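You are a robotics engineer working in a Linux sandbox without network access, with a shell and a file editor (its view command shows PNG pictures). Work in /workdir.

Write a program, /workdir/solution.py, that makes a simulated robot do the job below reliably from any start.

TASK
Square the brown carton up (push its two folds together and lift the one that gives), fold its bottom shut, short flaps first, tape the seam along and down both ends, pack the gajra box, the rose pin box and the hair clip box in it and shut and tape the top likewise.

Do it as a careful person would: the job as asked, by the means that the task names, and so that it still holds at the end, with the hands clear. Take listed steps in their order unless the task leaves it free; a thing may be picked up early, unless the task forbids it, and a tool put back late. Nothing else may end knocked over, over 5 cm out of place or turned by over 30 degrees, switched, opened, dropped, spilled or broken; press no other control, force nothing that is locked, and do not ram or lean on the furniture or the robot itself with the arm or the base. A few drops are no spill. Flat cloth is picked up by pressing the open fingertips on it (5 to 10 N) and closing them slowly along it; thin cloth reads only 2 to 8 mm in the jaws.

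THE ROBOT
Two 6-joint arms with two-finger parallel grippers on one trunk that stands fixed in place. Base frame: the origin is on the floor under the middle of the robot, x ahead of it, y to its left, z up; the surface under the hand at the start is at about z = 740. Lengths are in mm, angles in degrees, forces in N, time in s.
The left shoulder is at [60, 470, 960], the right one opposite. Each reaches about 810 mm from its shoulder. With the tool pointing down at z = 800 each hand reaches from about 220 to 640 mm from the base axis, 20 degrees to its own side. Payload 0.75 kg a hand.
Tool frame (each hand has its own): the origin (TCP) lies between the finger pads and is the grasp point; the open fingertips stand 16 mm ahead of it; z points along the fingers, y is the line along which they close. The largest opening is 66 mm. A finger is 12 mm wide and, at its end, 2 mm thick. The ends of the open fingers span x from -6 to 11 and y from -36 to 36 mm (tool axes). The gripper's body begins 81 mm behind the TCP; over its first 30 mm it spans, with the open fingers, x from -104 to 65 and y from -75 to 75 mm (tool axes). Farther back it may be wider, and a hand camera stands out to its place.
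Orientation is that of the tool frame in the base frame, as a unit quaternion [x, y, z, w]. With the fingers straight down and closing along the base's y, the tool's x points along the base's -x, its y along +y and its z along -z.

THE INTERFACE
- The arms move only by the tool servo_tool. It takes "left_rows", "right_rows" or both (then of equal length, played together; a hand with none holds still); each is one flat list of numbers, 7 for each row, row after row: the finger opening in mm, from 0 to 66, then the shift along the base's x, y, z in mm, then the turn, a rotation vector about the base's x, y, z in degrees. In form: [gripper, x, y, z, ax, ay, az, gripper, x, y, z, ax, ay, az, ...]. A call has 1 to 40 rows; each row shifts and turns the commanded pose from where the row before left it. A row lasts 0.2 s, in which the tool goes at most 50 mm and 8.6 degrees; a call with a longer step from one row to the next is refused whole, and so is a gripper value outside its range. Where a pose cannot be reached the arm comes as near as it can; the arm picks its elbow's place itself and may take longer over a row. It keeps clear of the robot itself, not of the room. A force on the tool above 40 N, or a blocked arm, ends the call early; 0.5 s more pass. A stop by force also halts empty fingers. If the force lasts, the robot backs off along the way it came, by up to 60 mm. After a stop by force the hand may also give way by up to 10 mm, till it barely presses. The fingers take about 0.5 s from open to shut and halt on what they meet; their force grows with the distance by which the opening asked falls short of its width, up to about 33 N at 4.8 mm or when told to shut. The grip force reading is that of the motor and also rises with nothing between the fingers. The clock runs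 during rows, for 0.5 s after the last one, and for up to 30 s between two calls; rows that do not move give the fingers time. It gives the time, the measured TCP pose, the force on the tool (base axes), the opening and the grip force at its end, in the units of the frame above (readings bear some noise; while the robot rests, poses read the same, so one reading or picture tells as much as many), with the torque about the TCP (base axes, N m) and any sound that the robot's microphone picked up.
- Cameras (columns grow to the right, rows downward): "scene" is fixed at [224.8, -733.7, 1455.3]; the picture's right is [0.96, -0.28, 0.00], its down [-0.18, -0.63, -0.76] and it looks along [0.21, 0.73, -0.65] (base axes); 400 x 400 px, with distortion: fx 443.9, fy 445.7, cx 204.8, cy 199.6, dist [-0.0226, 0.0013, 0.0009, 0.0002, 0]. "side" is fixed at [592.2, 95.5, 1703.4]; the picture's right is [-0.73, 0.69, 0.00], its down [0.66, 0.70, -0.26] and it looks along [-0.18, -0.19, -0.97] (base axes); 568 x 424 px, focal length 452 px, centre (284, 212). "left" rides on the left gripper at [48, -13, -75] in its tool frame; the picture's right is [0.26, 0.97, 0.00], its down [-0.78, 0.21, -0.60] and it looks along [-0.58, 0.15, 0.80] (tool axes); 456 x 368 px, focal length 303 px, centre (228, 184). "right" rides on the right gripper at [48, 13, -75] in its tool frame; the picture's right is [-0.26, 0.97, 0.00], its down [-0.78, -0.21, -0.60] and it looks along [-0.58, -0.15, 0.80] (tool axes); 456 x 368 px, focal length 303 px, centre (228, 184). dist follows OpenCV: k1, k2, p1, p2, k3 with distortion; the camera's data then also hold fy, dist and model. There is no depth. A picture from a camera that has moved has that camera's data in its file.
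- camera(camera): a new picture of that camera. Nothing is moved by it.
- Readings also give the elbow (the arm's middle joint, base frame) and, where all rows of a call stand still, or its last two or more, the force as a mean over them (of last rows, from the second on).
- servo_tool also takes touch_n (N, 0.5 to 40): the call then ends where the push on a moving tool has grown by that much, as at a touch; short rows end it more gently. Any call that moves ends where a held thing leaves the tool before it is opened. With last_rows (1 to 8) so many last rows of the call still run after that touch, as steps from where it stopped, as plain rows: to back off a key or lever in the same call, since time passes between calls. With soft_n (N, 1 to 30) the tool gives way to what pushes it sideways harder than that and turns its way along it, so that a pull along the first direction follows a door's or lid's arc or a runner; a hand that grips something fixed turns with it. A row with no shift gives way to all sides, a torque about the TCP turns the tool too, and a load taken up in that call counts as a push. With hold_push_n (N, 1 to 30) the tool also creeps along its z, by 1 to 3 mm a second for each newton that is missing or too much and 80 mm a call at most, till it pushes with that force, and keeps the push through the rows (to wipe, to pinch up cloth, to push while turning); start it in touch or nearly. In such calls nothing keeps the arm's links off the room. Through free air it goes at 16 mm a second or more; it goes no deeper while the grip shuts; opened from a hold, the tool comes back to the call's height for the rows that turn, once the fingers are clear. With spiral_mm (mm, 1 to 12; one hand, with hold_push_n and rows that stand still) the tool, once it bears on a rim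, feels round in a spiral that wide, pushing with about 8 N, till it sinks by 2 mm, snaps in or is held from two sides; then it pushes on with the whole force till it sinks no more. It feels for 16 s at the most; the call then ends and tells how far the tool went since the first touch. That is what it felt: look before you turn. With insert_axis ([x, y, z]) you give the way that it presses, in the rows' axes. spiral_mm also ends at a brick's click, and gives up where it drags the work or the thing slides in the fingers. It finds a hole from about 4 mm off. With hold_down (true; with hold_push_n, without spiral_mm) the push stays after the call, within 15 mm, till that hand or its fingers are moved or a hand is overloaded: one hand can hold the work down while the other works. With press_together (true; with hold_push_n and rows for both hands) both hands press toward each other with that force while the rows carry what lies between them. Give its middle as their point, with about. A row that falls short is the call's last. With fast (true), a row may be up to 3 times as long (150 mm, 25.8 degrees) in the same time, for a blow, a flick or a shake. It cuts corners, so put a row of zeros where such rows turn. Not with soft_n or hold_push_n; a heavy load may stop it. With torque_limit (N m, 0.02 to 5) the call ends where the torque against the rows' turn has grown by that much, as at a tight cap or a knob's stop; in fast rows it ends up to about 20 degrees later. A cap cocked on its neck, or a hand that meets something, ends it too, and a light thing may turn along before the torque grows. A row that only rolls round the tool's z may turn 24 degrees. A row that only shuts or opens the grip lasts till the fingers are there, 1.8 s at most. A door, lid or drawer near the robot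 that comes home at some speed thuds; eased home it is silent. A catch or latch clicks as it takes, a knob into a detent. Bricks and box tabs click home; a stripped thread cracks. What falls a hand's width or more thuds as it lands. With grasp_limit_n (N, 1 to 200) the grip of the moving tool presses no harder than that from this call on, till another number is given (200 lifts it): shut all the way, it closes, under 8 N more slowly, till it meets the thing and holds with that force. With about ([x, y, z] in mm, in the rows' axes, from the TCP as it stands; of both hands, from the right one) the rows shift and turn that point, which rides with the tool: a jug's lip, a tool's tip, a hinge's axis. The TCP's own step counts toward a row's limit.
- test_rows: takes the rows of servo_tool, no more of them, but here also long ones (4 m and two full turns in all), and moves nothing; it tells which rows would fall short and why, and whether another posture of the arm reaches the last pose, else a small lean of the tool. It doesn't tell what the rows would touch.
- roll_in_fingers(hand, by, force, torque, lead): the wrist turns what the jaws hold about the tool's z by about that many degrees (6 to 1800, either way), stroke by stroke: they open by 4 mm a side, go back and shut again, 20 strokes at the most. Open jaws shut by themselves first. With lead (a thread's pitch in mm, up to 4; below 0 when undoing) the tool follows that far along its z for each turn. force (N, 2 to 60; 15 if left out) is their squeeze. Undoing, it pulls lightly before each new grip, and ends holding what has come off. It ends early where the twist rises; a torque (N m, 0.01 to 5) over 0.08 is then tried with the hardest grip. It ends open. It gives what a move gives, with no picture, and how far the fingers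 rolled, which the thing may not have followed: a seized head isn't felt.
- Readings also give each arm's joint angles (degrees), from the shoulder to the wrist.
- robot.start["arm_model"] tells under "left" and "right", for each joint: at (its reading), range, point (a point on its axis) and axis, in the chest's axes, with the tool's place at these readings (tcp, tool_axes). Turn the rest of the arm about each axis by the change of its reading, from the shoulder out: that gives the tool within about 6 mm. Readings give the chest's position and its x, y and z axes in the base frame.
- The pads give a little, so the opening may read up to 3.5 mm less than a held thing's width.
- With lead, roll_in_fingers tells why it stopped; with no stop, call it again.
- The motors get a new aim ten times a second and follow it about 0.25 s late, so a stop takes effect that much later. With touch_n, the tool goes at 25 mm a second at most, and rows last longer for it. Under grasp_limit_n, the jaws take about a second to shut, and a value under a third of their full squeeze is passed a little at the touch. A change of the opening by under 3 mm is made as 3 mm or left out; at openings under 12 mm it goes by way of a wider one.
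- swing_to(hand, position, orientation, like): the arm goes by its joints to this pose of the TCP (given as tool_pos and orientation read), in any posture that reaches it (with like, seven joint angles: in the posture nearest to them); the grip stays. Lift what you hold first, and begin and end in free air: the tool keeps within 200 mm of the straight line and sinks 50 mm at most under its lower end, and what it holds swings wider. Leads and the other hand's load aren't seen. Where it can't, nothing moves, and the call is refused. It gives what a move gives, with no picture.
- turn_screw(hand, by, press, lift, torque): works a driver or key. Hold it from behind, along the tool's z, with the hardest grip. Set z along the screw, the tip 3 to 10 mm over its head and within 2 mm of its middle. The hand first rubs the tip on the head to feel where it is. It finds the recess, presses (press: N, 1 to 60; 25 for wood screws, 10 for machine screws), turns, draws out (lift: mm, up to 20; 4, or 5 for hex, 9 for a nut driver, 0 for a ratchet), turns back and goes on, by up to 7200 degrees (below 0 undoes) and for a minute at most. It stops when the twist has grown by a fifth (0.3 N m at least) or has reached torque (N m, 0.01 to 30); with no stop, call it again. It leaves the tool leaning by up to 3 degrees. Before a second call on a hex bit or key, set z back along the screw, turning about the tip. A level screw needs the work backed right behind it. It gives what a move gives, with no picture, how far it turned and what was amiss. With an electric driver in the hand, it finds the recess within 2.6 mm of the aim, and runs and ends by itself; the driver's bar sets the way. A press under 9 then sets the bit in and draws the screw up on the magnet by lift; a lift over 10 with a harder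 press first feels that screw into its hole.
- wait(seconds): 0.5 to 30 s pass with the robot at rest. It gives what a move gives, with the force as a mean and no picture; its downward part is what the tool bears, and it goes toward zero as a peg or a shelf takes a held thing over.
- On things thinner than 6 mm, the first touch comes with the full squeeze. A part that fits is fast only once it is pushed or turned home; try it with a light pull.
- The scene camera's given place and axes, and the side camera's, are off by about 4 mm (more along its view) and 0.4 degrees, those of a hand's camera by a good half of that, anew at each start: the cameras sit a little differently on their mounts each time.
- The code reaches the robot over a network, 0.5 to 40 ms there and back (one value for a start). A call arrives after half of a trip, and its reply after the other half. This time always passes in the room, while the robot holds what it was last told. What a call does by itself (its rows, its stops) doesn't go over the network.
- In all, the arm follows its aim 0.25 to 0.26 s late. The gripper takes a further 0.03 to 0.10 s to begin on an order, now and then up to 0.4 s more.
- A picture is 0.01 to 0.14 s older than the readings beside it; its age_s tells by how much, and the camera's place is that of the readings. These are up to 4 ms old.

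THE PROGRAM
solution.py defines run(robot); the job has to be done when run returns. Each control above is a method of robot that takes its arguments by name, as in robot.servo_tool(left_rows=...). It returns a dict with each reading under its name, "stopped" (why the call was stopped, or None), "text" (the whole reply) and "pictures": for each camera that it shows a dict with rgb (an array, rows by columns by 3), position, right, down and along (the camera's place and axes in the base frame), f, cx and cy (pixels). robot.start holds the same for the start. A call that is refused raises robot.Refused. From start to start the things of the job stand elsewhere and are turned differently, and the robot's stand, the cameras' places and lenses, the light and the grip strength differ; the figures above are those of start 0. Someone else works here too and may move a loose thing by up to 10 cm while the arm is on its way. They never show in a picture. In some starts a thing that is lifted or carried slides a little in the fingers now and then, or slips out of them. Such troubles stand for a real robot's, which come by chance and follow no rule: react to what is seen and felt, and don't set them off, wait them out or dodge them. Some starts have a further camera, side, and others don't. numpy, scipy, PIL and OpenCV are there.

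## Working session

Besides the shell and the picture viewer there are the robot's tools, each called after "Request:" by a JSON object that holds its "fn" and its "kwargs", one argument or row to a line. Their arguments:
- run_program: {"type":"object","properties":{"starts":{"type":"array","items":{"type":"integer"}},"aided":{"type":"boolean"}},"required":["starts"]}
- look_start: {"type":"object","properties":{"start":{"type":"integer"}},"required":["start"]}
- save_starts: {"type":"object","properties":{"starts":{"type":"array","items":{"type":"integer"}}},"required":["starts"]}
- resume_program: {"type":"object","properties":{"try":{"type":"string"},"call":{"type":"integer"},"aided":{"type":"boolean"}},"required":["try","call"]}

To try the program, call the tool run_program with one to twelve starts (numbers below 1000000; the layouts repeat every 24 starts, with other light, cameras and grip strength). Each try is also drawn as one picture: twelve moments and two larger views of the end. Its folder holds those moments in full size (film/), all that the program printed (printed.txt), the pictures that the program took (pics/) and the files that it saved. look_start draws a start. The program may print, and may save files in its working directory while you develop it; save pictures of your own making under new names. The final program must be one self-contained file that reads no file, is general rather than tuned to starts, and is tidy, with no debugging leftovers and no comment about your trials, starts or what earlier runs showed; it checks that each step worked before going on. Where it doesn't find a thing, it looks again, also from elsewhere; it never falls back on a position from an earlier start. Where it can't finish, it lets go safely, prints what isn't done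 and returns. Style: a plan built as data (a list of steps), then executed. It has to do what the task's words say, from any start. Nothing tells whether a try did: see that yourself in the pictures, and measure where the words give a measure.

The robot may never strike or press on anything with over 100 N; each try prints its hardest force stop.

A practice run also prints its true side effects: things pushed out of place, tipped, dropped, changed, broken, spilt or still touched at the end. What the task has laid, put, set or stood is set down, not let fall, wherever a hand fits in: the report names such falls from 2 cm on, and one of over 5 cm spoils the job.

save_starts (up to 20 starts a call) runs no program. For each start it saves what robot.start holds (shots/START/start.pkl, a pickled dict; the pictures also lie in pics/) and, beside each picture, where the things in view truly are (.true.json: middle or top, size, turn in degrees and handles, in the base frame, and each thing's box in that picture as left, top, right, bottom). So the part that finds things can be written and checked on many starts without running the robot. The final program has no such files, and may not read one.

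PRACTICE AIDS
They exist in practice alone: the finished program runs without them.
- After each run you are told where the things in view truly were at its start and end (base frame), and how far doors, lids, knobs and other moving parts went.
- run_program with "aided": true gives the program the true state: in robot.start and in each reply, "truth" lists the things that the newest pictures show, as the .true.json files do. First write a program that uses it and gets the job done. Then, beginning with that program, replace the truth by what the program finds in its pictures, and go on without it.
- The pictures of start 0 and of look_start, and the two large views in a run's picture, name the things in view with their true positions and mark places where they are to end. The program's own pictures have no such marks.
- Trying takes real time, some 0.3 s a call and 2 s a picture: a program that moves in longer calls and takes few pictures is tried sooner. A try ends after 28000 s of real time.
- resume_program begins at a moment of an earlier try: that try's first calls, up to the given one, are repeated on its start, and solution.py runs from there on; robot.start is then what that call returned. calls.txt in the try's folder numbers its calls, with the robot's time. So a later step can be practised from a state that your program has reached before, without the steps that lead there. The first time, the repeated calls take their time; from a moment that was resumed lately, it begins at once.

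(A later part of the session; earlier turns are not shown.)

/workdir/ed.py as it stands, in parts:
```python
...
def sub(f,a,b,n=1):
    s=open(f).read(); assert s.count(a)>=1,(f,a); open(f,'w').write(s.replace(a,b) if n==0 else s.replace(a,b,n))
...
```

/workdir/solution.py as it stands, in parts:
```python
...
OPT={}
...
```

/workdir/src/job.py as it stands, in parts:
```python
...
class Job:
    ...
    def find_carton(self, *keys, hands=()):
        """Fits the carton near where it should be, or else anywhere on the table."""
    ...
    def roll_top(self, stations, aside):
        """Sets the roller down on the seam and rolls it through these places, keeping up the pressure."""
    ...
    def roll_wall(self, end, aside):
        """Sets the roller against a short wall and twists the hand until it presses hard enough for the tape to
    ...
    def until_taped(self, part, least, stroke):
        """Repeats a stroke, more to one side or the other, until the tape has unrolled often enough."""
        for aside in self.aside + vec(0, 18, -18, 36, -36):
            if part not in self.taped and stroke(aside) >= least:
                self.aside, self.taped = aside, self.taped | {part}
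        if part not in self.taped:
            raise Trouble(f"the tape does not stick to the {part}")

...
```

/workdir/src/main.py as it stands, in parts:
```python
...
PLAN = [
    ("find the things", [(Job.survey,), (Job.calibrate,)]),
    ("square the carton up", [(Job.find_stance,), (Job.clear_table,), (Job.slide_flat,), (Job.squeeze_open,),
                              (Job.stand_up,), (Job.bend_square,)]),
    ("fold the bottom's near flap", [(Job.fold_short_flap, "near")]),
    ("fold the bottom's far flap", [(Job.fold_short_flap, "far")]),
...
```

```bash
cd /workdir && cat src/main.py src/dev.py b.py ed.py
```

```text
# ---------------------------------------------------------------- the plan

# Each stage is a list of steps. After trouble its stage begins again; steps that are done already do nothing.
PLAN = [
    ("find the things", [(Job.survey,), (Job.calibrate,)]),
    ("square the carton up", [(Job.find_stance,), (Job.clear_table,), (Job.slide_flat,), (Job.squeeze_open,),
                              (Job.stand_up,), (Job.bend_square,)]),
    ("fold the bottom's near flap", [(Job.fold_short_flap, "near")]),
    ("fold the bottom's far flap", [(Job.fold_short_flap, "far")]),
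    ("shut and tape the bottom", [(Job.shut_long_flaps,), (Job.tack_seam,), (Job.tape_seam,)]),
    ("put the tape gun back", [(Job.end_taping,)]),
    ("turn the carton over", [(Job.push_aside,), (Job.turn_over,)]),
    ("make room for the hand", [(Job.open_flap,)]),
    ("pack the gajra box", [(Job.hand_over, "gajra box"), (Job.pack, "gajra box", -1)]),
    ("pack the hair clip box", [(Job.hand_over, "hair clip box"), (Job.pack, "hair clip box", 1)]),
    ("pack the rose pin box", [(Job.hand_over, "rose pin box"), (Job.pack, "rose pin box", 0)]),
    ("fold the top's near flap", [(Job.fold_short_flap, "near")]),
    ("fold the top's far flap", [(Job.fold_short_flap, "far")]),
    ("raise the long flap again", [(Job.raise_flap,)]),
    ("shut and tape the top", [(Job.shut_long_flaps,), (Job.tack_seam,), (Job.tape_seam,)]),
    ("put the tape gun back", [(Job.end_taping,)]),
]
ATTEMPTS = 5


def execute(job, name, steps):
    """Returns whether the stage got done."""
    for attempt in range(ATTEMPTS):
        job.attempt = attempt
        try:
            for action, *arguments in steps:
                action(job, *arguments)
            return True
        except (Trouble, job.rig.robot.Refused) as trouble:
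            print(f"Trying to {name}: {trouble}.")
            job.let_go()
    return False


def run(robot):
    job = Job(robot)
    for done, (name, steps) in enumerate(PLAN):
        if not execute(job, name, steps):
            print("Not done: " + "; ".join(name for name, _ in PLAN[done:]) + ".")
            return
    print("The carton is packed and taped shut.")

import pickle, builtins, traceback, time, json
np.set_printoptions(precision=0,suppress=True,linewidth=200)
_LOG=open('log.txt','a')
def print(*a,**k): builtins.print(*a,file=_LOG,flush=True,**k)
TRUTH={}; SHOTS=[]; SNAPS=[]; OPT=globals().get('OPT',{})
class Spy:
    def __init__(s,robot): s.r=robot; s.start=robot.start; s.Refused=robot.Refused; s.last=robot.start; s.n=OPT.get('call',0); s.take(robot.start)
    def take(s,r):
        for t in r.get('truth',[]): TRUTH[t['name']]=t; t['n']=s.n
        if 'left_tool_pos' in r: s.last=r
        for k in r:
            if 'out of reach' in k: print('   SHORT',k[:5],r[k][:130])
        if r.get('heard') and (OPT.get('verbose') or set(r['heard'].split(', '))!={'rip'}): print('   HEARD',r['heard'].replace(', ',' '))
        if r.get('stopped'): print('   STOPPED',r['stopped'][:110])
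        return r
    def __getattr__(s,name):
        if name.startswith('__'): raise AttributeError(name)
        def f(**kw):
            s.n+=1; r=s.take(getattr(s.r,name)(**kw))
            if name=='camera': SHOTS.append((s.n,kw['camera'],{k:v for k,v in s.last.items() if k not in('text','pictures','arm_model','truth')},dict(TRUTH)))
            return r
        return f
def true_carton(like):
    T=TRUTH
    if 'brown carton left wall' not in T or 'brown carton back wall' not in T: return None
    L,B=T['brown carton left wall'],T['brown carton back wall']; e=vec(*B['centre'])-vec(*B['pivot']); k=vec(*L['axis']); a=L['now']
    pl=vec(*L['pivot']); pb=vec(*B['pivot']); e=unit(e); c=2*vec(*L['centre'])-pl; s=unit(vec(*L['centre'])-pl)
    F=T.get('brown carton'); m=(vec(*F['centre'])+vec(*B['centre']))/2 if F and F.get('n')==B.get('n') else vec(*B['centre'])+(vec(*L['centre'])-pl)*np.sign((vec(*L['centre'])-pb)@(vec(*L['centre'])-pl))
    yaw=like.yaw+wrap(azimuth(e)-like.yaw,180); out=replace(like,x=m[0],y=m[1],yaw=yaw,shear=a if like.stance!='upright' else 180-a); out.z=m[2]; out.tilt=np.degrees(np.arccos(abs(k[2])))
    if like.stance!='lying':
        for n in('front','back','left','right'):
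            f=T.get(f"brown carton {n} {'top' if like.stance=='upright' else 'bottom'} flap")
            if f: d=vec(*f['pivot'])-m; setattr(out,SIDES[int(round((azimuth(d)-yaw)/90))%4],f['now'])
    return out
def cs(c): return f"{c.x:.0f},{c.y:.0f},{c.yaw:.0f} sh{c.shear:.0f}"+(f" f{c.near:.0f},{c.right:.0f},{c.far:.0f},{c.left:.0f}" if c.stance!='lying' else '')
def truegun(R):
    from scipy.optimize import least_squares
    g=TRUTH['red tape gun']; cc=vec(*g['centre']); d=cc-vec(*g['handles'][0]); G0=R@HALF_TURN@DOWN
    G=rmat(least_squares(lambda w:np.r_[rmat(w)@G0@vec(93.7,17.8,0)-d,(np.degrees(np.arccos((rmat(w)@G0)[2,2]))-g['tilt'])*1.5,.3*w@G0[:,0]],vec(0,0,0)).x)@G0
    return cc+G@vec(141.5,-50.5,0),G,G0
def status(job):
    rig=job.rig; o=f"[{rig.reading['time_s']:.0f}|{rig.robot.n}]"
    for h in HANDS:
        p,R=rig.pose(h)
        if h in job.rests and np.linalg.norm(p-job.rests[h].tip)<30: continue
        if h not in OPT.get('hands',HANDS): continue
        o+=f" {h[0].upper()}{p.round().astype(int)} e{(p-rig.goal[h].tip).round().astype(int)} F{rig.force(h).round().astype(int)} g{rig.width(h):.0f}"+(f" lag{lag:.0f}" if (lag:=np.linalg.norm(rig.sent[h][0]-p+R[:,2]*TIP))>25 else '')
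    c=job.carton and true_carton(job.carton)
    if c: o+=' T '+cs(c)+(f' tilt{c.tilt:.0f}' if 1.5<c.tilt<88.5 else '')
    g=TRUTH.get('red tape gun')
    if g and g['tilt']>25 and job.carton:
        r,G,G0=truegun(rig.pose('right')[1]); r=r-c.at(z=c.hinge('left')[0][2]+CARD); t=az(c.yaw)
        o+=f" roller{vec(r@t,r@az(c.yaw-90),r[2])} lean{np.degrees(np.arctan2(-G[:,0]@t,-G[2,0])):.0f} sw{np.degrees(np.arcsin(G[:,0]@np.cross(t,Z))):.0f} tw{np.degrees(np.arcsin(G[:,2]@t)):.0f} rel{rvec(G.T@G0)} in{(rig.pose('right')[0]-truegun(rig.pose('right')[1])[0])@G}"
    return o.replace('[ ','[').replace('  ',' ').replace('  ',' ')
def wrap_method(cls,name,after):
    f=getattr(cls,name)
    def g(s,*a,**k):
        r=f(s,*a,**k); after(s,r,*a,**k); return r
    setattr(cls,name,g)
def _fc(s,r,*a,**k):
    c=true_carton(r)
    if c and (OPT.get('all') or r.apart(c)>8 or abs(r.shear-c.shear)>6 or max(abs(r.left-c.left),abs(r.right-c.right))>15): print(f"  carton {cs(r)} err {r.x-c.x:.0f},{r.y-c.y:.0f},{r.yaw-c.yaw:.0f} T {cs(c)}")
def _th(name,r,tag):
    t=TRUTH.get(name)
    if t and r and not OPT.get('all') and np.hypot(r.x-t['centre'][0],r.y-t['centre'][1])+abs(wrap(r.yaw-t['yaw'],180))<7: return
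    if t and r: print(f"  {tag} {name[:5]} {r.x:.0f},{r.y:.0f},{r.yaw:.0f} err {r.x-t['centre'][0]:.0f},{r.y-t['centre'][1]:.0f},{wrap(r.yaw-t['yaw'],180):.0f}")
    else: print(' ',tag,name,r and (round(r.x),round(r.y),round(r.yaw)))
wrap_method(Job,'find_carton',_fc)
wrap_method(Job,'find_flaps',_fc)
wrap_method(Job,'find_stance',lambda s,r:_fc(s,s.carton))
def _hm(s,thing):
    match=Match(s.views(),thing,100); share,area=match.share(thing); d=match.climb(thing,8,2,pull=2).apart(thing)
    if share<.8 or d>6: print(f'  moved? {type(thing).__name__} share {share:.2f} area {area:.0f} d {d:.0f}')
    return area>1200 and (share<0.5 or d>15)
Eyes.has_moved=_hm
wrap_method(Job,'find_box',lambda s,r,n,*a:_th(n,r,'box'))
wrap_method(Job,'find_gun',lambda s,r,*a:_th('red tape gun',r,'gun'))
wrap_method(Eyes,'close_look',lambda s,r,h,t:_th(getattr(t,'name','red tape gun'),r,'close '+h))
def _cal(s,r):
    print(f"  table {s.front:.0f},{s.edge:.0f} leaflet {s.leaflet.x:.0f},{s.leaflet.y:.0f} carton {cs(s.carton)} T {cs(true_carton(s.carton)) if true_carton(s.carton) else ''}",*[np.array2string(v,precision=1) for v in [*s.rig.zero.values()]])
wrap_method(Job,'take_stock',lambda s,r,v:_cal(s,r))
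JOB=[]
for _n in('roll_top','roll_wall'): wrap_method(Job,_n,lambda s,r,*a,n=_n:print(' ',n,a[0],round(a[1]),'rips',r,f'g{s.rig.width("right"):.0f}'))
_sa=Eyes.sight_along
def _sight(s,c):
    f=_sa(s,c)
    def g(n):
        r=f(n); print('  nose',r and f'{r.aside:.0f},{r.z-n.z:.0f} sw{r.swing:.0f}',status(JOB[0]).split(' T ')[-1]); return r
    return g
Eyes.sight_along=_sight
def _mv(s,r,**k):
    if OPT.get('verbose') and not k.get('free'):
        if OPT['verbose']>1: s.robot.camera(camera=OPT.get('cam','side'))
        print('  ',status(JOB[0]))
wrap_method(Rig,'move',_mv)
_move=Rig.move
def _checked(s,**kw):
    for h in HANDS:
        if h in kw and not kw.get('free'):
            ws=kw[h] if isinstance(kw[h],list) else [kw[h]]; mg=margin(h,[s.goal[h]]+ws,s.q[h])
            if mg<0: print('   margin',h,ws[-1].tip.round(),s.q[h].round(),'->',joints(h,ws[-1].tip,ws[-1].R,s.q[h]).round(),round(mg))
    return _move(s,**kw)
Rig.move=_checked
def flat(o):
    if isinstance(o,(Job,Rig,Eyes,Way,Block,Thing)): return ('@',type(o).__name__,{k:flat(v) for k,v in o.__dict__.items() if k not in('robot','reading','first') and not(k=='rig' and isinstance(o,Eyes))})
    if isinstance(o,dict): return {k:flat(v) for k,v in o.items()}
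    if isinstance(o,(list,tuple)): return [flat(v) for v in o]
    return o
def unflat(o):
    if isinstance(o,tuple) and len(o)==3 and isinstance(o[0],str) and o[0]=='@':
        x=object.__new__(globals()[o[1]]); x.__dict__.update({k:unflat(v) for k,v in o[2].items()}); return x
    if isinstance(o,dict): return {k:unflat(v) for k,v in o.items()}
    if isinstance(o,list): return [unflat(v) for v in o]
    return o
def run(robot):
    import zlib
    spy=Spy(robot); job=Job(spy); first=OPT.get('first',0); t0=time.time()
    if 'state' in OPT:
        st,T=pickle.loads(zlib.decompress(OPT['state'])); old=unflat(st); TRUTH.update(T)
        for k in('rig','eyes'): getattr(job,k).__dict__.update(old.__dict__.pop(k).__dict__)
        job.__dict__.update(old.__dict__)
    JOB.append(job); i=-1; LAST=OPT.get('last',99)
    class Done(Exception): pass
    def snap(i): SNAPS.append((i,spy.last['time_s'],spy.n,zlib.compress(pickle.dumps((flat(job),TRUTH)))))
    skip=[first]
    def logged(i,action):
        def f(job,*a):
            if i<skip[0]: return
            skip[0]=0; snap(i)
            if i>LAST: raise Done
            print(f'== {i} {action.__name__} {" ".join(str(x)[:5] for x in a)} {status(job)}')
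            try: action(job,*a)
            except (Trouble,spy.Refused) as e:
                tb=traceback.extract_tb(e.__traceback__); print('!! TROUBLE',[f'{t.name}:{t.lineno}' for t in tb][1:][-4:])
                spy.camera(camera=job.eyes.fixed[-1]); print('  ',status(job))
                if OPT.get('plain'): raise RuntimeError(str(e))
                raise
        return f
    try:
        for name,steps in PLAN:
            mine=[]
            for action,*a in steps: i+=1; mine.append((logged(i,action),*a))
            if not execute(job,name,mine): print('!! GAVE UP',name); break
        else: snap(i+1); print('== END',status(job))
    except Done: print('== PAUSE',status(job))
    except Exception as e:
        tb=traceback.extract_tb(e.__traceback__); print('!! FAILED',repr(e),[f'{t.name}:{t.lineno}' for t in tb][-5:])
        for c in job.eyes.fixed: spy.camera(camera=c)
        print(status(job))
    print(f'real {time.time()-t0:.0f}s')
    pickle.dump((SNAPS,SHOTS),open('data.pkl','wb'))
#!/usr/bin/env python3
"""b.py [RUN[_startN] STEP] [k=v ...]: build the dev solution.py (resuming at a plan step)"""
import sys,pickle,glob
pos=[a for a in sys.argv[1:] if '=' not in a]; OPT={k:eval(v) for k,v in(a.split('=') for a in sys.argv[1:] if '=' in a)}
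if pos:
    r=pos[0]; d=glob.glob(f'runs/{int(r.split("_")[0]):03d}_'+('start'+r.split('_')[1] if '_' in r else '*'))[0]
    i,t,n,st=[s for s in pickle.load(open(d+'/data.pkl','rb'))[0] if s[0]==int(pos[1])][OPT.get('k',0)]
    calls=[l.split() for l in open(d+'/calls.txt') if l[0].isdigit()]; c=[int(l[0]) for l in calls if abs(float(l[1])-t)<.06 and l[3] in('servo_tool','swing_to')][-1]
    OPT.update(first=i,state=st,call=c); print('try',d[5:],'call',c)
src=''.join(open(f'src/{f}.py').read() for f in('head','core','shapes','eyes','moves','job','main'))+f'\nOPT={OPT!r}\n'+open('src/dev.py').read()+(open(f"x{OPT['x']}.py").read() if 'x' in OPT else '')
open('solution.py','w').write(src); compile(src,'solution.py','exec')
H,C,S,E,M,J,D=['src/%s.py'%n for n in('head','core','shapes','eyes','moves','job','dev')]
def sub(f,a,b,n=1):
    s=open(f).read(); assert s.count(a)>=1,(f,a); open(f,'w').write(s.replace(a,b) if n==0 else s.replace(a,b,n))
def cut(f,a,b,new):
    s=open(f).read(); i=s.index(a); j=s.index(b,i); open(f,'w').write(s[:i]+new+s[j:])
```

```bash
cd /workdir && cat src/eyes.py; cat tr.sh lg.sh lv.sh; nproc; free -g | head -2
```

```text
# ---------------------------------------------------------------- seeing

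# hue of (log R/G, log G/B), how far it may stray either way, and the least saturation
COLOURS = {"carton": (56, 15, 0.22), "gajra box": (-25, 17, 0.2), "hair clip box": (84, 13, 0.35),
           "rose pin box": (152, 30, 0.16), "red": (5, 13, 0.5), "tape": (56, 16, 0.5)}
PLATE = np.array([quad(vec(x, y, 830), X * 60, Y * 100) for x in (112, -8) for y in range(-600, 601, 200)])


def colour_of(thing):
    return {Gun: "red", Nose: "tape", Carton: "carton"}.get(type(thing)) or thing.name


class View:
    """A picture with its camera."""

    def __init__(self, camera, picture, q=None):
        self.camera, self.lens, self.q = camera, picture, q
        self.place(np.zeros(6))
        self.log = np.log(cv2.GaussianBlur(picture["rgb"].astype(np.float32), (0, 0), 0.6) + 6)
        self.clear = np.ones(self.log.shape[:2], np.float32)
        self.white, self.doubt = np.zeros(3, np.float32), {}

    def place(self, mount, zero=None):
        """Corrects the camera's pose by a shift and a turn on its mount, and by its arm's zero errors."""
        axes = vec(*(self.lens[key] for key in ("right", "down", "along")))
        self.origin, self.axes = self.lens["position"] + mount[:3] @ axes, rmat(mount[3:]) @ axes
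        if zero is not None:
            (read, A), (true, B) = (chain(self.camera, q)[:2] for q in (self.q, self.q + zero))
            self.origin, self.axes = true + B @ A.T @ (self.origin - read), self.axes @ A @ B.T

    def project(self, points):
        p = (points - self.origin) @ self.axes.T
        p = p[..., :2] / np.maximum(p[..., 2:], 8)
        r2 = np.minimum((p**2).sum(axis=-1, keepdims=True), 1)
        p = p * (1 + self.lens.get("dist", [0])[0] * r2)
        return p * (self.lens["f"], self.lens.get("fy", self.lens["f"])) + (self.lens["cx"] - 0.5, self.lens["cy"] - 0.5)

    def sample(self, image, points):
        pixels = self.project(points).astype(np.float32)
        return cv2.remap(image, pixels[..., 0], pixels[..., 1], cv2.INTER_LINEAR)

    def outline(self, faces, corner=(0, 0), shape=None, zoom=1):
        """The mask of these faces in the picture, or in an enlarged window of it."""
        mask = np.zeros(shape or self.clear.shape, np.uint8)
        for face in np.rint(((self.project(faces) - corner + 0.5) * zoom - 0.5) * 16).astype(np.int32):
            cv2.fillConvexPoly(mask, face, 1, shift=4)
        return mask

    def hide(self, points, radius):
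        """Leaves out what balls round these points cover."""
        for pixel, depth in zip(self.project(points), (points - self.origin) @ self.axes[2]):
            if depth > radius:
                cv2.circle(self.clear, tuple(pixel.astype(int).tolist()), int(self.lens["f"] * radius / depth + 1), 0, -1)

    def hide_arm(self, hand, q, opening):
        tip, R, places, _ = chain(hand, q)
        for a, b, radius in ((places[0] - Z * 110, places[0], 70), (places[0], places[2], 60),
                             (places[2], places[3], 45), (places[3], tip - R[:, 2] * 110, 42)):
            self.hide(np.linspace(a, b, 10), radius)
        points = tip + hand_points(opening) @ R.T
        self.hide(points[:30], 12)
        self.hide(points[30:], 24)

    def evidence(self, colour):
        """For each pixel, from 1 where it has this colour to -1 where it has not; 0 where it tells nothing."""
        hue, stray, least = COLOURS[colour]
        r, g, b = np.moveaxis(self.log - self.white, 2, 0)
        along, across = (r - g) * cos(hue) + (g - b) * sin(hue), (g - b) * cos(hue) - (r - g) * sin(hue)
        bright = (self.log - self.white).mean(axis=2) * (colour in BOXES)
        least = least * np.clip(1 - 2 * bright, 0.5, 1)
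        match = np.minimum((along - least) / (0.5 * least), (along * sin(stray) + 0.03 - np.abs(across)) / 0.05)
        glare = ((self.log.max(axis=2) > np.log(250)) | (bright > 0.3)) & (match < 0)
        known = self.clear * ~glare * ~self.doubt.get(colour, np.False_)
        return (np.clip(match, -1, 1) * known).astype(np.float32)

    def rim(self, thing, reach):
        """Points on a thing's outline, in its own axes, with the outline's normal and the pixel where its colour ends."""
        corners, evidence = thing.corners(), self.evidence(colour_of(thing))
        depths, pixels = (corners - self.origin) @ self.axes[2], self.project(corners)
        if depths.min() < 30:
            return []
        hull, found = cv2.convexHull(pixels.astype(np.float32), returnPoints=False)[:, 0], []
        span = int(reach * self.lens["f"] / depths.mean()) + 5
        for i, j in zip(hull, np.roll(hull, -1)):
            count = min(int(np.linalg.norm(pixels[j] - pixels[i]) / 7), 14)
            for point in np.linspace(corners[i], corners[j], 2 * count + 1)[1::2]:
                normal = unit(pixels[j] - pixels[i])[::-1] * (1, -1)
                line = np.float32(self.project(point) + np.arange(-span, span, 0.25)[:, None] * normal)
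                values = cv2.remap(evidence, line[None, :, 0], line[None, :, 1], cv2.INTER_LINEAR)[0]
                drop = np.convolve(values, np.arange(-14, 15).clip(-1, 1) / 28, "valid")
                if drop.max() > 0.7:
                    found.append(((point - thing.at()) @ rot(Z, thing.yaw), normal, line[14 + drop.argmax()]))
        return [np.array(column) for column in zip(*found)]


class Match:
    """Scores poses of a thing by how much of its colour they cover in some views."""

    def __init__(self, views, thing, reach):
        self.windows = []
        for view in views:
            evidence = view.evidence(colour_of(thing))
            scale = view.lens["f"] / np.linalg.norm(thing.at() - view.origin)
            pixels, size = view.project(thing.faces()).reshape(-1, 2), evidence.shape[::-1]
            low = np.clip(pixels.min(axis=0) - reach * scale, 0, size).astype(int)
            high = np.clip(pixels.max(axis=0) + reach * scale, 0, size).astype(int)
            if (high - low).min() > 3:
                zoom = int(np.clip(350 // (high - low).max(), 1, 4))
                window = cv2.resize(evidence[low[1]:high[1], low[0]:high[0]], None, fx=zoom, fy=zoom)
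                self.windows.append((view, low, zoom, window / (zoom * scale)**2))

    def score(self, thing, measure=lambda values: values):
        faces = thing.faces()
        return sum(float(measure(window[view.outline(faces, low, window.shape, zoom) > 0]).sum())
                   for view, low, zoom, window in self.windows)

    def share(self, thing):
        """The share of the thing's visible area that has its colour, and that area in mm²."""
        area = self.score(thing, np.abs)
        return 0.5 + 0.5 * self.score(thing) / (area + 1), area

    def climb(self, thing, step, least=0.4, keys=("x", "y", "yaw"), pull=0.1):
        """The best pose nearby; what the views leave open stays as it was."""
        def value(shift):
            moved = replace(thing, **{key: getattr(thing, key) + d for key, d in zip(keys, shift)})
            return self.score(moved) - pull * shift @ shift, moved

        shift = np.zeros(len(keys))
        best, found = value(shift)
        while step >= least:
            before = best
            for move in np.concatenate([np.eye(len(keys)), -np.eye(len(keys))]) * step:
                score, moved = value(shift + move)
                if score > best:
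                    best, found, shift = score, moved, shift + move
            step /= 1 if best > before else 2
        return found


def floor_grid(yaw, along, across, z=TABLE):
    return az(yaw) * along[:, None, None] + az(yaw + 90) * across[None, :, None] + Z * z


class Eyes:
    """Finds the things in the cameras' pictures."""

    def __init__(self, rig):
        self.rig = rig
        self.fixed = [name for name in ("side", "scene") if name in rig.robot.start["pictures"]]
        self.white, self.doubt = {}, {}
        self.mount = {name: np.zeros(6) for name in (*HANDS, *self.fixed)}
        self.first = [self.view(hand, rig.robot.start["pictures"].get(hand)) for hand in HANDS]

    def view(self, camera, picture=None):
        picture = picture or self.rig.robot.camera(camera=camera)["pictures"][camera]
        view = View(camera, picture, self.rig.read_angles(camera) if camera in HANDS else None)
        view.place(self.mount[camera], self.rig.zero.get(camera))
        for hand in HANDS:
            if camera != hand:
                view.hide_arm(hand, self.rig.angles(hand), self.rig.width(hand))
        view.clear[view.outline(PLATE) > 0] = 0
        if camera not in self.white:
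            grid = floor_grid(0, np.arange(260, 620, 6), np.arange(-520, 160, 6))
            colours = view.sample(view.log, grid)[view.sample(view.clear, grid) > 0.9]
            grey = colours[(np.ptp(colours, axis=1) < 0.3) & (colours.mean(axis=1) > np.log(85))]
            self.white[camera] = np.median(grey, axis=0) if len(grey) > 30 else np.full(3, 5, np.float32)
        view.white, view.doubt = self.white[camera], self.doubt.get(camera, {})
        if camera in HANDS:
            brightest, grey = view.log.max(axis=2), np.ptp(view.log - view.white, axis=2) < 0.45
            view.clear[brightest < view.log.mean() - np.where(grey, 0.3, 0.8)] = 0
        return view

    def views(self):
        return [self.view(camera) for camera in self.fixed]

    def steps(self, views, yaw, along, across):
        """For each view, the change of colour in the direction yaw over the table's plane, and where it is known."""
        grid = floor_grid(yaw, along, across)
        for view in views:
            plain = view.clear * (np.ptp(view.log - view.white, axis=2) < 0.35)
            layers = np.dstack([view.log, plain])
            near, far = (np.mean([view.sample(layers, grid + az(yaw) * d * side) for d in (3, 8, 13)], axis=0)
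                         for side in (-1, 1))
            yield (far - near)[..., :3], (near[..., 3] > 0.9) & (far[..., 3] > 0.6)

    def find_leaflet(self, views):
        along, across, found = np.arange(440, 760, 2.0), np.arange(-620, 260, 5.0), []
        for yaw in range(-14, 15, 2):
            rise = sum((np.clip(step.mean(axis=2), -0.1, 0.25) - 0.06) * known
                       for step, known in self.steps(views, yaw, along, across))
            rise = cv2.blur(rise, (84, 3), borderType=cv2.BORDER_CONSTANT)[:, 42:-42]
            i, j = np.unravel_index(rise.argmax(), rise.shape)
            found.append((rise.max(), *(az(yaw) * along[i] + az(yaw + 90) * across[j + 42])[:2], yaw))
        return Leaflet(*max(found)[1:])

    def find_edge(self, views, yaw, along, across):
        """How far toward yaw the table's top goes."""
        strength = 0
        for step, known in self.steps(views, yaw, along, across):
            step = np.dstack([np.clip(step.mean(axis=2), -0.2, 0.2), 4 * np.clip(np.diff(step, axis=2), -0.05, 0.05)])
            strength = strength + np.sqrt(np.sum(cv2.blur(step * known[..., None], (15, 1))**2, axis=2)).sum(axis=1)
        strength = np.maximum(strength - np.median(strength), 0)
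        first = np.argmax(strength > 0.7 * strength.max())
        return along[first + np.argmax(strength[first:first + 5])]

    def search(self, views, things, region, keys=("x", "y", "yaw")):
        """The best of these shapes anywhere in a region of the table, or None."""
        xs, ys = np.arange(*region[0], 6.0), np.arange(*region[1], 6.0)
        size = things[0].corners()
        grid = floor_grid(0, xs, ys, size[:, 2].mean())
        seen = sum(view.sample(np.maximum(view.evidence(colour_of(things[0])), 0), grid) for view in views)
        seen = cv2.GaussianBlur(seen, (0, 0), size[:, :2].std(axis=0).mean() / 10)
        i, j = np.unravel_index(seen.argmax(), seen.shape)
        starts = [replace(thing, x=xs[i] + thing.x, y=ys[j] + thing.y) for thing in things]
        match = Match(views, starts[0], 110)
        found = max((match.climb(start, 16, 4, keys, pull=0) for start in starts), key=match.score)
        found = self.refine(views, found, keys)
        for view in views if len(views) > 1 else ():
            found = found or self.search([view], things, region, keys)
        return found

    def refine(self, views, thing, keys=("x", "y", "yaw"), step=4):
        """The pose near the given one, or None where the thing is not seen there."""
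        match = Match(views, thing, 25 + 6 * step)
        found = match.climb(thing, step, keys=keys)
        share, area = match.share(found)
        return found if share > 0.55 and area > 1200 else None

    def has_moved(self, thing):
        match = Match(self.views(), thing, 100)
        share, area = match.share(thing)
        return area > 1200 and (share < 0.5 or match.climb(thing, 8, 2, pull=2).apart(thing) > 15)

    def out_of_view(self, hand):
        """A resting pose in which the arm hides little of the table."""
        grid, options = floor_grid(0, np.arange(250, 620, 20), np.arange(-600, 250, 20), 780), []
        for waist in (-40, -20, 0, 20):
            q = vec(waist, -22, 112, 0, 90, 0)
            views = [View(camera, self.rig.robot.start["pictures"][camera]) for camera in self.fixed]
            for view in views:
                view.hide_arm(hand, q, 66)
            options.append((sum(view.sample(view.clear, grid).mean() for view in views) - abs(waist - 10) / 4000, waist, q))
        return Way(*chain(hand, max(options)[2])[:2], 66)

    def calibrate(self, views, things):
        """Finds the errors of the arms' joints and of the cameras' mounts from outlines seen from many sides.
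        The things' poses, and how far blur moves each one's outline, are found along with them."""
        spread = np.concatenate([(1.3, 0.7, 0.7, 3.5, 2.5, 3)] * 2 + [(1.5, 1.5, 2, 0.2, 0.2, 0.2)] * 2
                                + [(3, 3, 5, 0.3, 0.3, 0.3)] * len(self.fixed) + [(12, 12, 5, 1)] * len(things))

        def arrange(x):
            zeros, mounts, shifts = np.split(x, (12, len(x) - 4 * len(things)))
            zeros, mounts = dict(zip(HANDS, zeros.reshape(-1, 6))), dict(zip(self.mount, mounts.reshape(-1, 6)))
            for view in views:
                view.place(mounts[view.camera], zeros.get(view.camera))
            return zeros, mounts, [(replace(thing, x=thing.x + dx, y=thing.y + dy, yaw=thing.yaw + turn), blur)
                                   for thing, (dx, dy, turn, blur) in zip(things, shifts.reshape(-1, 4))]

        def misses(x, rims):
            frames, parts = [(thing.at(), rot(Z, -thing.yaw), blur) for thing, blur in arrange(x)[2]], [4 * x / spread]
            for view, i, points, normals, pixels in rims:
                origin, axes, blur = frames[i]
                parts.append(np.sum((view.project(origin + points @ axes) - pixels) * normals, axis=1) + blur)
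            return np.concatenate(parts)

        def loss(z):
            """Outlying points count less; the expected spread counts in full."""
            soft = np.where(np.arange(len(z)) < len(spread), 0, z) + 1
            return np.array([2 * z / (1 + soft**0.5), soft**-0.5, np.where(soft > 1, -0.5 * soft**-1.5, 0)])

        x = np.zeros(len(spread))
        for reach in (45, 20, 10, 5):
            rims = [(view, i, *rim) for i, (thing, _) in enumerate(arrange(x)[2]) for view in views
                    if (rim := view.rim(thing, reach))]
            x = least_squares(misses, x, args=(rims,), loss=loss, f_scale=reach / 4, x_scale=spread, max_nfev=8).x
        zeros, self.mount, _ = arrange(x)
        for hand in HANDS:
            self.rig.set_zero(hand, zeros[hand])

    def learn_background(self, views, carton):
        """Notes what else has the carton's colour."""
        for view in views:
            brown = np.uint8(view.evidence("carton") > 0)
            brown[cv2.dilate(view.outline(carton.faces()), np.ones((9, 9))) > 0] = 0
            self.doubt[view.camera] = {"carton": cv2.dilate(brown, np.ones((3, 3))) > 0}

    def close_look(self, hand, thing):
        """Where a thing is as the hand's own camera sees it; None if it is no longer there."""
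        seen = self.refine([self.view(hand)], thing)
        return seen if seen and seen.apart(thing) < 25 else None

    def sight_along(self, carton):
        """Lines the camera of the left hand, which holds the carton's near end, up with the far end.
        Returns a function that finds the gun's nose over the seam in that camera."""
        empty = self.view("left")
        far = carton.at(-LENGTH / 2, 0, carton.hinge("left")[0][2])
        match = Match([empty], Box(*far[:2], carton.yaw, "carton", vec(10, WIDTH, CARD), far[2]), 70)
        turn = match.climb(Turned(0, 0, 0, carton, empty.origin), 4, 0.1, pull=1).turn()
        doubt = cv2.dilate(np.uint8(empty.evidence("tape") > 0), np.ones((5, 5))) > 0

        def find(nose):
            view = self.view("left")
            change = view.log - empty.log
            sheen = (np.abs(change - np.median(change, axis=(0, 1))).max(axis=2) > 0.3) & (view.evidence("tape") < 0)
            view.axes, view.doubt = view.axes @ turn, {"tape": doubt | sheen}
            match = Match([view], nose, 130)
            found = max((match.climb(replace(nose, aside=aside, swing=aside / 3.3), 8, keys=("aside", "z", "swing"))
                         for aside in range(-75, 76, 25)), key=match.score)
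            share, area = match.share(found)
            return found if share > 0.7 and area > 500 else None
        return find
#!/bin/bash
# tr.sh NNN [B] [M]: context of the first M troubles of each start of a run
for d in $(ls -d runs/$1_* | sort -V); do echo "## $d $(grep -c TROUBLE $d/log.txt) troubles; $(tail -2 $d/log.txt | cut -c1-60 | tr '\n' ' ')"; sed -E 's/ T [^r]*roller/ roller/; s/\.([ ]|\])/\1/g; s/ lag[0-9]+//g' $d/log.txt | grep -m${3:-1} -B${2:-5} -A2 TROUBLE | cut -c1-${W:-170}; done
#!/bin/bash
# lg.sh [pattern]: log of the newest run(s), short
n=$(ls -d runs/* | tail -1 | cut -c6-8)
for d in runs/${1:-$n}_*; do echo "## $d"; cat $d/log.txt | sed -E 's/ T [^r]*roller/ roller/' | grep -E "${G:-.}" | grep -vE "${V:-^$}" | cut -c1-${W:-190} | tail -${N:-200}; done
#!/bin/bash
./lg.sh $1 | sed -E 's/ F\[[^]]*\]//g; s/ lag[0-9]+//g; s/\.([ ]|\])/\1/g; s/^ +\[[0-9]+\|[0-9]+\]//'
2
               total        used        free      shared  buff/cache   available
Mem:               3           0           3           0           0           3
```

```bash
cd /workdir && grep -n -A14 "== 28" runs/099_start0/log.txt | cut -c1-220 | head -60; grep -n -A8 "== 12" runs/099_start0/log.txt | cut -c1-220 | head -20; ls runs/099_start0
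```

```text
86:== 28 tape_seam  [1245|501] L[389 28 843] e[-1 1 2] F[1 -1 26] g50 lag43 R[568 -77 1095] e[2 -4 3] F[-4 -2 -4] g22 T 364,-20,162 sh92 f90,90,90,90 roller[-153. -7. 69.] lean-5 sw3 tw1 rel[0. -5. 0.] in[-188. 40. -25.]
87-  carton 374,-21,161 sh90 f90,90,90,90 err 10,-0,-2 T 364,-20,162 sh92 f90,90,90,90
88-   HEARD snap rip
89-  roll_top (-42, 10, 60, 118) 0 rips 6 g22
90-  carton 371,-23,161 sh90 f90,90,90,90 err 6,-3,-2 T 364,-20,162 sh92 f90,90,90,90
91-   HEARD snap
92-   HEARD snap
93-  roll_wall -1 0 rips 2 g22
94-  carton 371,-26,162 sh90 f90,90,90,90 err 6,-5,-1 T 364,-20,162 sh92 f90,90,90,90
95-  roll_wall 1 0 rips False g22
96-  carton 372,-25,162 sh90 f90,90,90,90 err 7,-4,-1 T 364,-20,162 sh92 f90,90,90,90
97-  roll_wall 1 18 rips False g22
98-  carton 372,-22,161 sh90 f90,90,90,90 err 7,-2,-2 T 364,-20,162 sh92 f90,90,90,90
99-  roll_wall 1 -18 rips False g22
100-  carton 372,-25,162 sh90 f90,90,90,90 err 7,-4,-1 T 364,-20,162 sh92 f90,90,90,90
--
112:== 28 tape_seam  [1548|656] L[389 33 843] e[-1 1 2] F[1 -1 25] g50 lag42 R[566 -69 1097] e[3 -4 2] F[-4 -2 -4] g22 T 366,-18,161 sh92 f90,90,90,90 roller[-147. -3. 71.] lean-6 sw2 tw1 rel[-0. -6. 0.] in[-189. 40. -25
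113-  roll_wall 1 0 rips False g22
114-  carton 372,-21,161 sh90 f90,90,90,90 err 6,-4,-1 T 366,-18,162 sh92 f90,90,90,90
115-  roll_wall 1 18 rips False g22
116-  roll_wall 1 -18 rips False g22
117-  carton 372,-21,161 sh90 f90,90,90,90 err 6,-4,-1 T 366,-18,162 sh92 f90,90,90,90
118-  roll_wall 1 36 rips False g22
119-  roll_wall 1 -36 rips False g22
120-!! TROUBLE ['tape_seam:1672', 'until_taped:1647']
121-   [1694|741] L[389 33 843] e[-1 1 2] F[1 -1 28] g50 lag42 R[365 5 1101] e[5 -5 -4] F[-2 -1 -5] g22 lag25 T 366,-18,162 sh92 f90,90,90,90 roller[15. 38. 60.] lean11 sw12 tw3 rel[-2. -9. 5.] in[-194. 41. -27.]
122-Trying to shut and tape the top: the tape does not stick to the near wall.
123-== 26 shut_long_flaps  [1736|755] T 366,-18,161 sh92 f90,90,90,90
124-== 27 tack_seam  [1764|768] L[293 9 839] e[-5 4 -3] F[-2 2 19] g66 T 370,-14,161 sh92 f90,90,90,90
125-  gun red t 447,-460,12 err 6,2,2
126-  nose -23,-18 sw-11 370,-14,161 sh92 f90,90,90,90 roller[-66. 10. 38.] lean14 sw5 tw-1 rel[ 0. -13. 1.] in[-190. 41. -26.]
--
128:== 28 tape_seam  [1814|792] L[394 37 843] e[0 2 2] F[1 0 26] g50 lag42 R[574 -64 1103] e[0 -2 7] F[-5 -2 -5] g22 T 369,-13,161 sh92 f90,90,90,90 roller[-153. -11. 75.] lean-5 sw-1 tw0 rel[-0. -13. 0.] in[-191. 41. -2
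129-  carton 376,-12,160 sh90 f90,90,90,90 err 8,1,-1 T 369,-13,161 sh92 f90,90,90,90
130-  carton 376,-12,160 sh90 f90,90,90,90 err 8,1,-1 T 369,-13,161 sh92 f90,90,90,90
131-  roll_wall 1 0 rips False g22
132-  carton 376,-13,160 sh90 f90,90,90,90 err 8,-0,-1 T 369,-13,161 sh92 f90,90,90,90
133-  roll_wall 1 18 rips False g22
134-  carton 376,-13,160 sh90 f90,90,90,90 err 8,-0,-1 T 369,-13,161 sh92 f90,90,90,90
135-  roll_wall 1 -18 rips False g21
136-  carton 376,-13,160 sh90 f90,90,90,90 err 8,-0,-1 T 369,-13,161 sh92 f90,90,90,90
137-  roll_wall 1 36 rips False g21
138-  carton 376,-13,160 sh90 f90,90,90,90 err 8,-0,-1 T 369,-13,161 sh92 f90,90,90,90
139-  roll_wall 1 -36 rips False g21
140-!! TROUBLE ['tape_seam:1672', 'until_taped:1647']
141-   [1961|877] L[393 37 843] e[-1 2 2] F[2 -1 27] g50 lag42 R[362 -21 1102] e[3 -3 -2] F[0 1 -6] g21 T 369,-13,161 sh92 f90,90,90,90 roller[8. 17. 64.] lean12 sw15 tw7 rel[-5. -12. 4.] in[-192. 41. -31.]
142-Trying to shut and tape the top: the tape does not stick to the near wall.
--
155:== 28 tape_seam  [2122|947] L[399 47 843] e[-2 2 2] F[0 0 26] g50 lag41 R[577 -62 1096] e[5 -5 2] F[-4 -1 -4] g22 T 375,-4,160 sh92 f90,90,90,90 roller[-149. -11. 73.] lean-6 sw-1 tw0 rel[0. -4. 0.] in[-187. 41. -25.
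156-  roll_wall 1 0 rips False g22
157-  carton 382,-9,159 sh90 f90,90,90,90 err 7,-6,-1 T 375,-4,160 sh92 f90,90,90,90
158-  roll_wall 1 18 rips False g22
159-  roll_wall 1 -18 rips False g22
160-  carton 381,-8,159 sh90 f90,90,90,90 err 6,-5,-1 T 375,-4,160 sh92 f90,90,90,90
161-  roll_wall 1 36 rips False g22
162-  roll_wall 1 -36 rips False g22
163-!! TROUBLE ['tape_seam:1672', 'until_taped:1647']
164-   [2268|1032] L[399 48 843] e[-2 2 2] F[0 1 28] g50 lag41 R[377 23 1098] e[6 -2 -6] F[0 0 -6] g22 lag31 T 375,-4,160 sh92 f90,90,90,90 roller[3. 23. 66.] lean14 sw6 tw1 rel[0. -4. 0.] in[-184. 42. -26.]
165-Trying to shut and tape the top: the tape does not stick to the near wall.
166-!! GAVE UP shut and tape the top
45:== 12 tape_seam  [585|220] L[364 33 912] e[1 -1 7] F[1 -1 30] g50 lag48 R[543 -73 1148] e[4 -5 3] F[-4 -2 -5] g22 T 344,-16,160 sh88 f90,90,90,90 roller[-147. 11. 54.] lean-6 sw7 tw0 rel[ 0. -15. 1.] in[-192. 41. -26.
46-   HEARD snap rip
47-  roll_top (-42, 10, 60, 118) 18 rips 6 g22
48-   HEARD snap
49-   HEARD snap
50-  roll_wall -1 18 rips 2 g22
51-   HEARD snap
52-  roll_wall 1 18 rips 2 g22
53-== 13 end_taping  [647|251] L[364 33 912] e[1 -1 7] F[0 -1 32] g50 lag48 R[323 -52 1154] e[3 -4 -1] F[-1 -2 -6] g22 T 344,-16,160 sh88 f90,90,90,90 roller[13. -9. 52.] lean11 sw17 tw-1 rel[-1. -14. 5.] in[-193. 41. -2
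calls.txt
data.pkl
film
film.png
log.txt
pics
printed.txt
solution.py
```

```bash
cd /workdir && mkdir -p bak/s99 && cp src/*.py bak/s99/ && cat > e35.py <<'EOF'
from ed import *
sub(D,"                if OPT.get('plain'): raise RuntimeError(str(e))\n","                NT.append(i)\n                if OPT.get('plain') or len(NT)>=OPT.get('cap',4) or NT.count(i)>=OPT.get('cap1',3): raise RuntimeError(str(e))\n")
sub(D,"JOB=[]\n","JOB=[]; NT=[]\n")
EOF
python3 e35.py; cat > x5.py <<'EOF'
def near_only(self):
    self.find_carton(hands=["left"])
    self.until_taped("seam's near half", 6, lambda aside: self.roll_top((-42, 10, 60, 118), aside))
    OPT['verbose']=2
    self.roll_wall(1,self.aside)
PLAN[14][1][2]=(near_only,)
EOF
./b.py 99_0 28 last=28 plain=1 x=5 hands="['right']"
```

```text
try 099_start0 call 501
```

Request:
{"fn": "resume_program", "kwargs": {
  "try": "099_start0",
  "call": 501,
  "aided": true
}}

```text
start 0: the program ran to its end; ended at 1295 s after 44 calls; force stops 0; side effects: carton back top is still touched; tape gun is still touched; picture: runs/100_start0/film.png
truly, at the start (base frame, mm): gajra box middle [310.0, 107.0, 758.0], turned 60.0 degrees; brown carton inside top [397.0, -149.0, 813.0], turned -125.0 degrees; rose pin box middle [439.0, 51.0, 755.0], turned -34.0 degrees; hair clip box middle [628.0, 142.0, 757.0], turned -115.0 degrees; brown carton left bottom flap middle [384.0, -103.0, 748.0], turned to 0.0 degrees (shut 90.0, open 0.0); brown carton front bottom flap middle [363.0, -125.0, 742.0], turned to 0.0 degrees (shut 90.0, open 0.0); brown carton back bottom flap middle [283.0, -240.0, 751.0], turned to 0.0 degrees (shut 90.0, open 0.0); brown carton left wall middle [447.0, -147.0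, 748.0], turned to 2.0 degrees (shut 90.0, open 0.0); brown carton right bottom flap middle [268.0, -266.0, 744.0], turned to -0.0 degrees (shut 90.0, open 0.0); brown carton back wall middle [349.0, -286.0, 751.0], turned to 178.0 degrees (shut 90.0, open 0.0); brown carton right wall middle [332.0, -311.0, 744.0], turned to 2.0 degrees (shut 90.0, open 0.0); brown carton left top flap middle [510.0, -192.0, 748.0], turned to 0.0 degrees (shut 90.0, open 0.0); brown carton front top flap middle [496.0, -219.0, 742.0], turned to 0.0 degrees (shut 90.0, open 0.0); brown carton back top flap middle [416.0, -333.0, 751.0], turned to 0.0 degrees (shut 90.0, open 0.0); brown carton right top flap middle [395.0, -356.0, 744.0], turned to -0.0 degrees (shut 90.0, open 0.0); red tape gun middle [416.0, -457.0, 769.0], turned 11.0 degrees
truly, at the end (base frame, mm): brown carton middle [343.0, -89.0, 787.0], turned 161.0 degrees; brown carton back top flap middle [374.0, 14.0, 833.0], turned to 90.3 degrees (shut 90.0, open 0.0); brown carton back wall middle [386.0, 48.0, 787.0], turned to 91.6 degrees (shut 90.0, open 0.0); red tape gun middle [367.0, -47.0, 1060.0], turned 10.0 degrees; brown carton right top flap middle [302.0, 1.0, 829.0], turned to 90.0 degrees (shut 90.0, open 0.0); brown carton left top flap middle [427.0, -43.0, 829.0], turned to 90.0 degrees (shut 90.0, open 0.0); brown carton front top flap middle [354.0, -56.0, 833.0], turned to 90.3 degrees (shut 90.0, open 0.0); brown carton right wall middle [268.0, 12.0, 787.0], turned to 88.4 degrees (shut 90.0, open 0.0); brown carton left wall middle [461.0, -54.0, 787.0], turned to 88.4 degrees (shut 90.0, open 0.0); carton leaflet middle [695.0, -189.0, 873.0], turned -91.0 degrees
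truly, parts that move: brown carton left bottom flap turns from 90 (shut) to 0 (open) degrees: 0 at the start, -0.3 to 139.3 on the way, 89.7 at the end; brown carton front bottom flap turns from 90 (shut) to 0 (open) degrees: 0 at the start, 0 to 90.4 on the way, 90 at the end; brown carton back bottom flap turns from 90 (shut) to 0 (open) degrees: 0 at the start, 0 to 90.4 on the way, 90 at the end; brown carton left wall turns from 90 (shut) to 0 (open) degrees: 2 at the start, 2 to 135 on the way, 88.4 at the end; brown carton right bottom flap turns from 90 (shut) to 0 (open) degrees: -0 at the start, -0 to 141.3 on the way, 89.7 at the end; brown carton back wall turns from 90 (shut) to 0 (open) degrees: 178 at the start, 45 to 178 on the way, 91.6 at the end; brown carton right wall turns from 90 (shut) to 0 (open) degrees: 2 at the start, 2 to 135 on the way, 88.4 at the end; brown carton left top flap turns from 90 (shut) to 0 (open) degrees: 0 at the start, 0 to 129.5 on the way, 90 at the end
```

```bash
cd /workdir; ./lv.sh 100 | cut -c1-200; ls runs/100_start0/pics | tail -30 | tr '\n' ' '
```

```text
## runs/100_start0
== 28 near_only  [1245|503] R[568 -77 1095] e[2 -4 3] g22 roller[-153 -7 69] lean-5 sw3 tw1 rel[0 -5 0] in[-188 40 -25]
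  carton 374,-21,161 sh90 f90,90,90,90 err 10,-0,-2 T 364,-20,162 sh92 f90,90,90,90
   HEARD snap rip
  roll_top (-42, 10, 60, 118) 0 rips 6 g22
  carton 371,-23,161 sh90 f90,90,90,90 err 6,-3,-2 T 364,-20,162 sh92 f90,90,90,90
   HEARD snap
 R[ 97 76 1013] e[0 -2 1] g22 roller[148 2 46] lean61 sw4 tw-1 rel[0 -5 -0] in[-180 42 -26]
 R[101 87 955] e[1 -2 3] g22 roller[146 4 -12] lean61 sw2 tw-2 rel[1 -5 -1] in[-180 42 -26]
 R[120 80 950] e[1 -2 -2] g22 roller[125 2 -16] lean61 sw2 tw-1 rel[0 -5 -1] in[-180 41 -26]
 R[119 81 950] e[1 -3 -3] g22 roller[120 2 -6] lean65 sw2 tw-2 rel[1 -5 -0] in[-180 41 -26]
 R[119 84 953] e[1 -2 -2] g22 roller[114 3 5] lean68 sw1 tw-1 rel[1 -4 -1] in[-180 41 -26]
 R[121 83 954] e[3 -2 0] g22 roller[107 4 15] lean71 sw1 tw-1 rel[1 -5 -0] in[-179 41 -26]
 R[119 84 957] e[3 -1 5] g22 roller[103 5 29] lean74 sw2 tw-1 rel[0 -5 -1] in[-178 40 -26]
 R[118 83 952] e[2 -1 5] g22 roller[99 2 35] lean78 sw1 tw-1 rel[1 -5 -1] in[-179 40 -26]
 R[117 83 951] e[1 -1 4] g22 roller[96 4 43] lean81 sw2 tw-2 rel[1 -5 -0] in[-178 39 -25]
 R[118 83 951] e[0 -1 3] g22 roller[93 3 54] lean85 sw2 tw-2 rel[1 -5 -0] in[-178 39 -26]
 R[119 82 950] e[0 -1 2] g22 roller[88 5 66] lean88 sw2 tw-2 rel[0 -5 -0] in[-177 38 -26]
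 R[100 87 950] e[0 -2 -1] g22 roller[148 4 -17] lean60 sw2 tw-2 rel[0 -5 -0] in[-181 42 -25]
 R[354 -23 1104] e[1 -3 0] g22 roller[2 -3 70] lean15 sw8 tw0 rel[1 -4 0] in[-186 42 -25]
  roll_wall 1 0 rips False g22
== PAUSE [1295|545] R[354 -23 1104] e[1 -3 0] g22 roller[2 -3 70] lean15 sw8 tw0 rel[1 -4 0] in[-186 42 -25]
real 153s
569_scene.json 569_scene.png 570_left.json 570_left.png 573_side.json 573_side.png 575_side.json 575_side.png 577_side.json 577_side.png 579_side.json 579_side.png 581_side.json 581_side.png 583_side.json 583_side.png 585_side.json 585_side.png 587_side.json 587_side.png 589_side.json 589_side.png 591_side.json 591_side.png 593_side.json 593_side.png 595_side.json 595_side.png 597_side.json 597_side.png 
```

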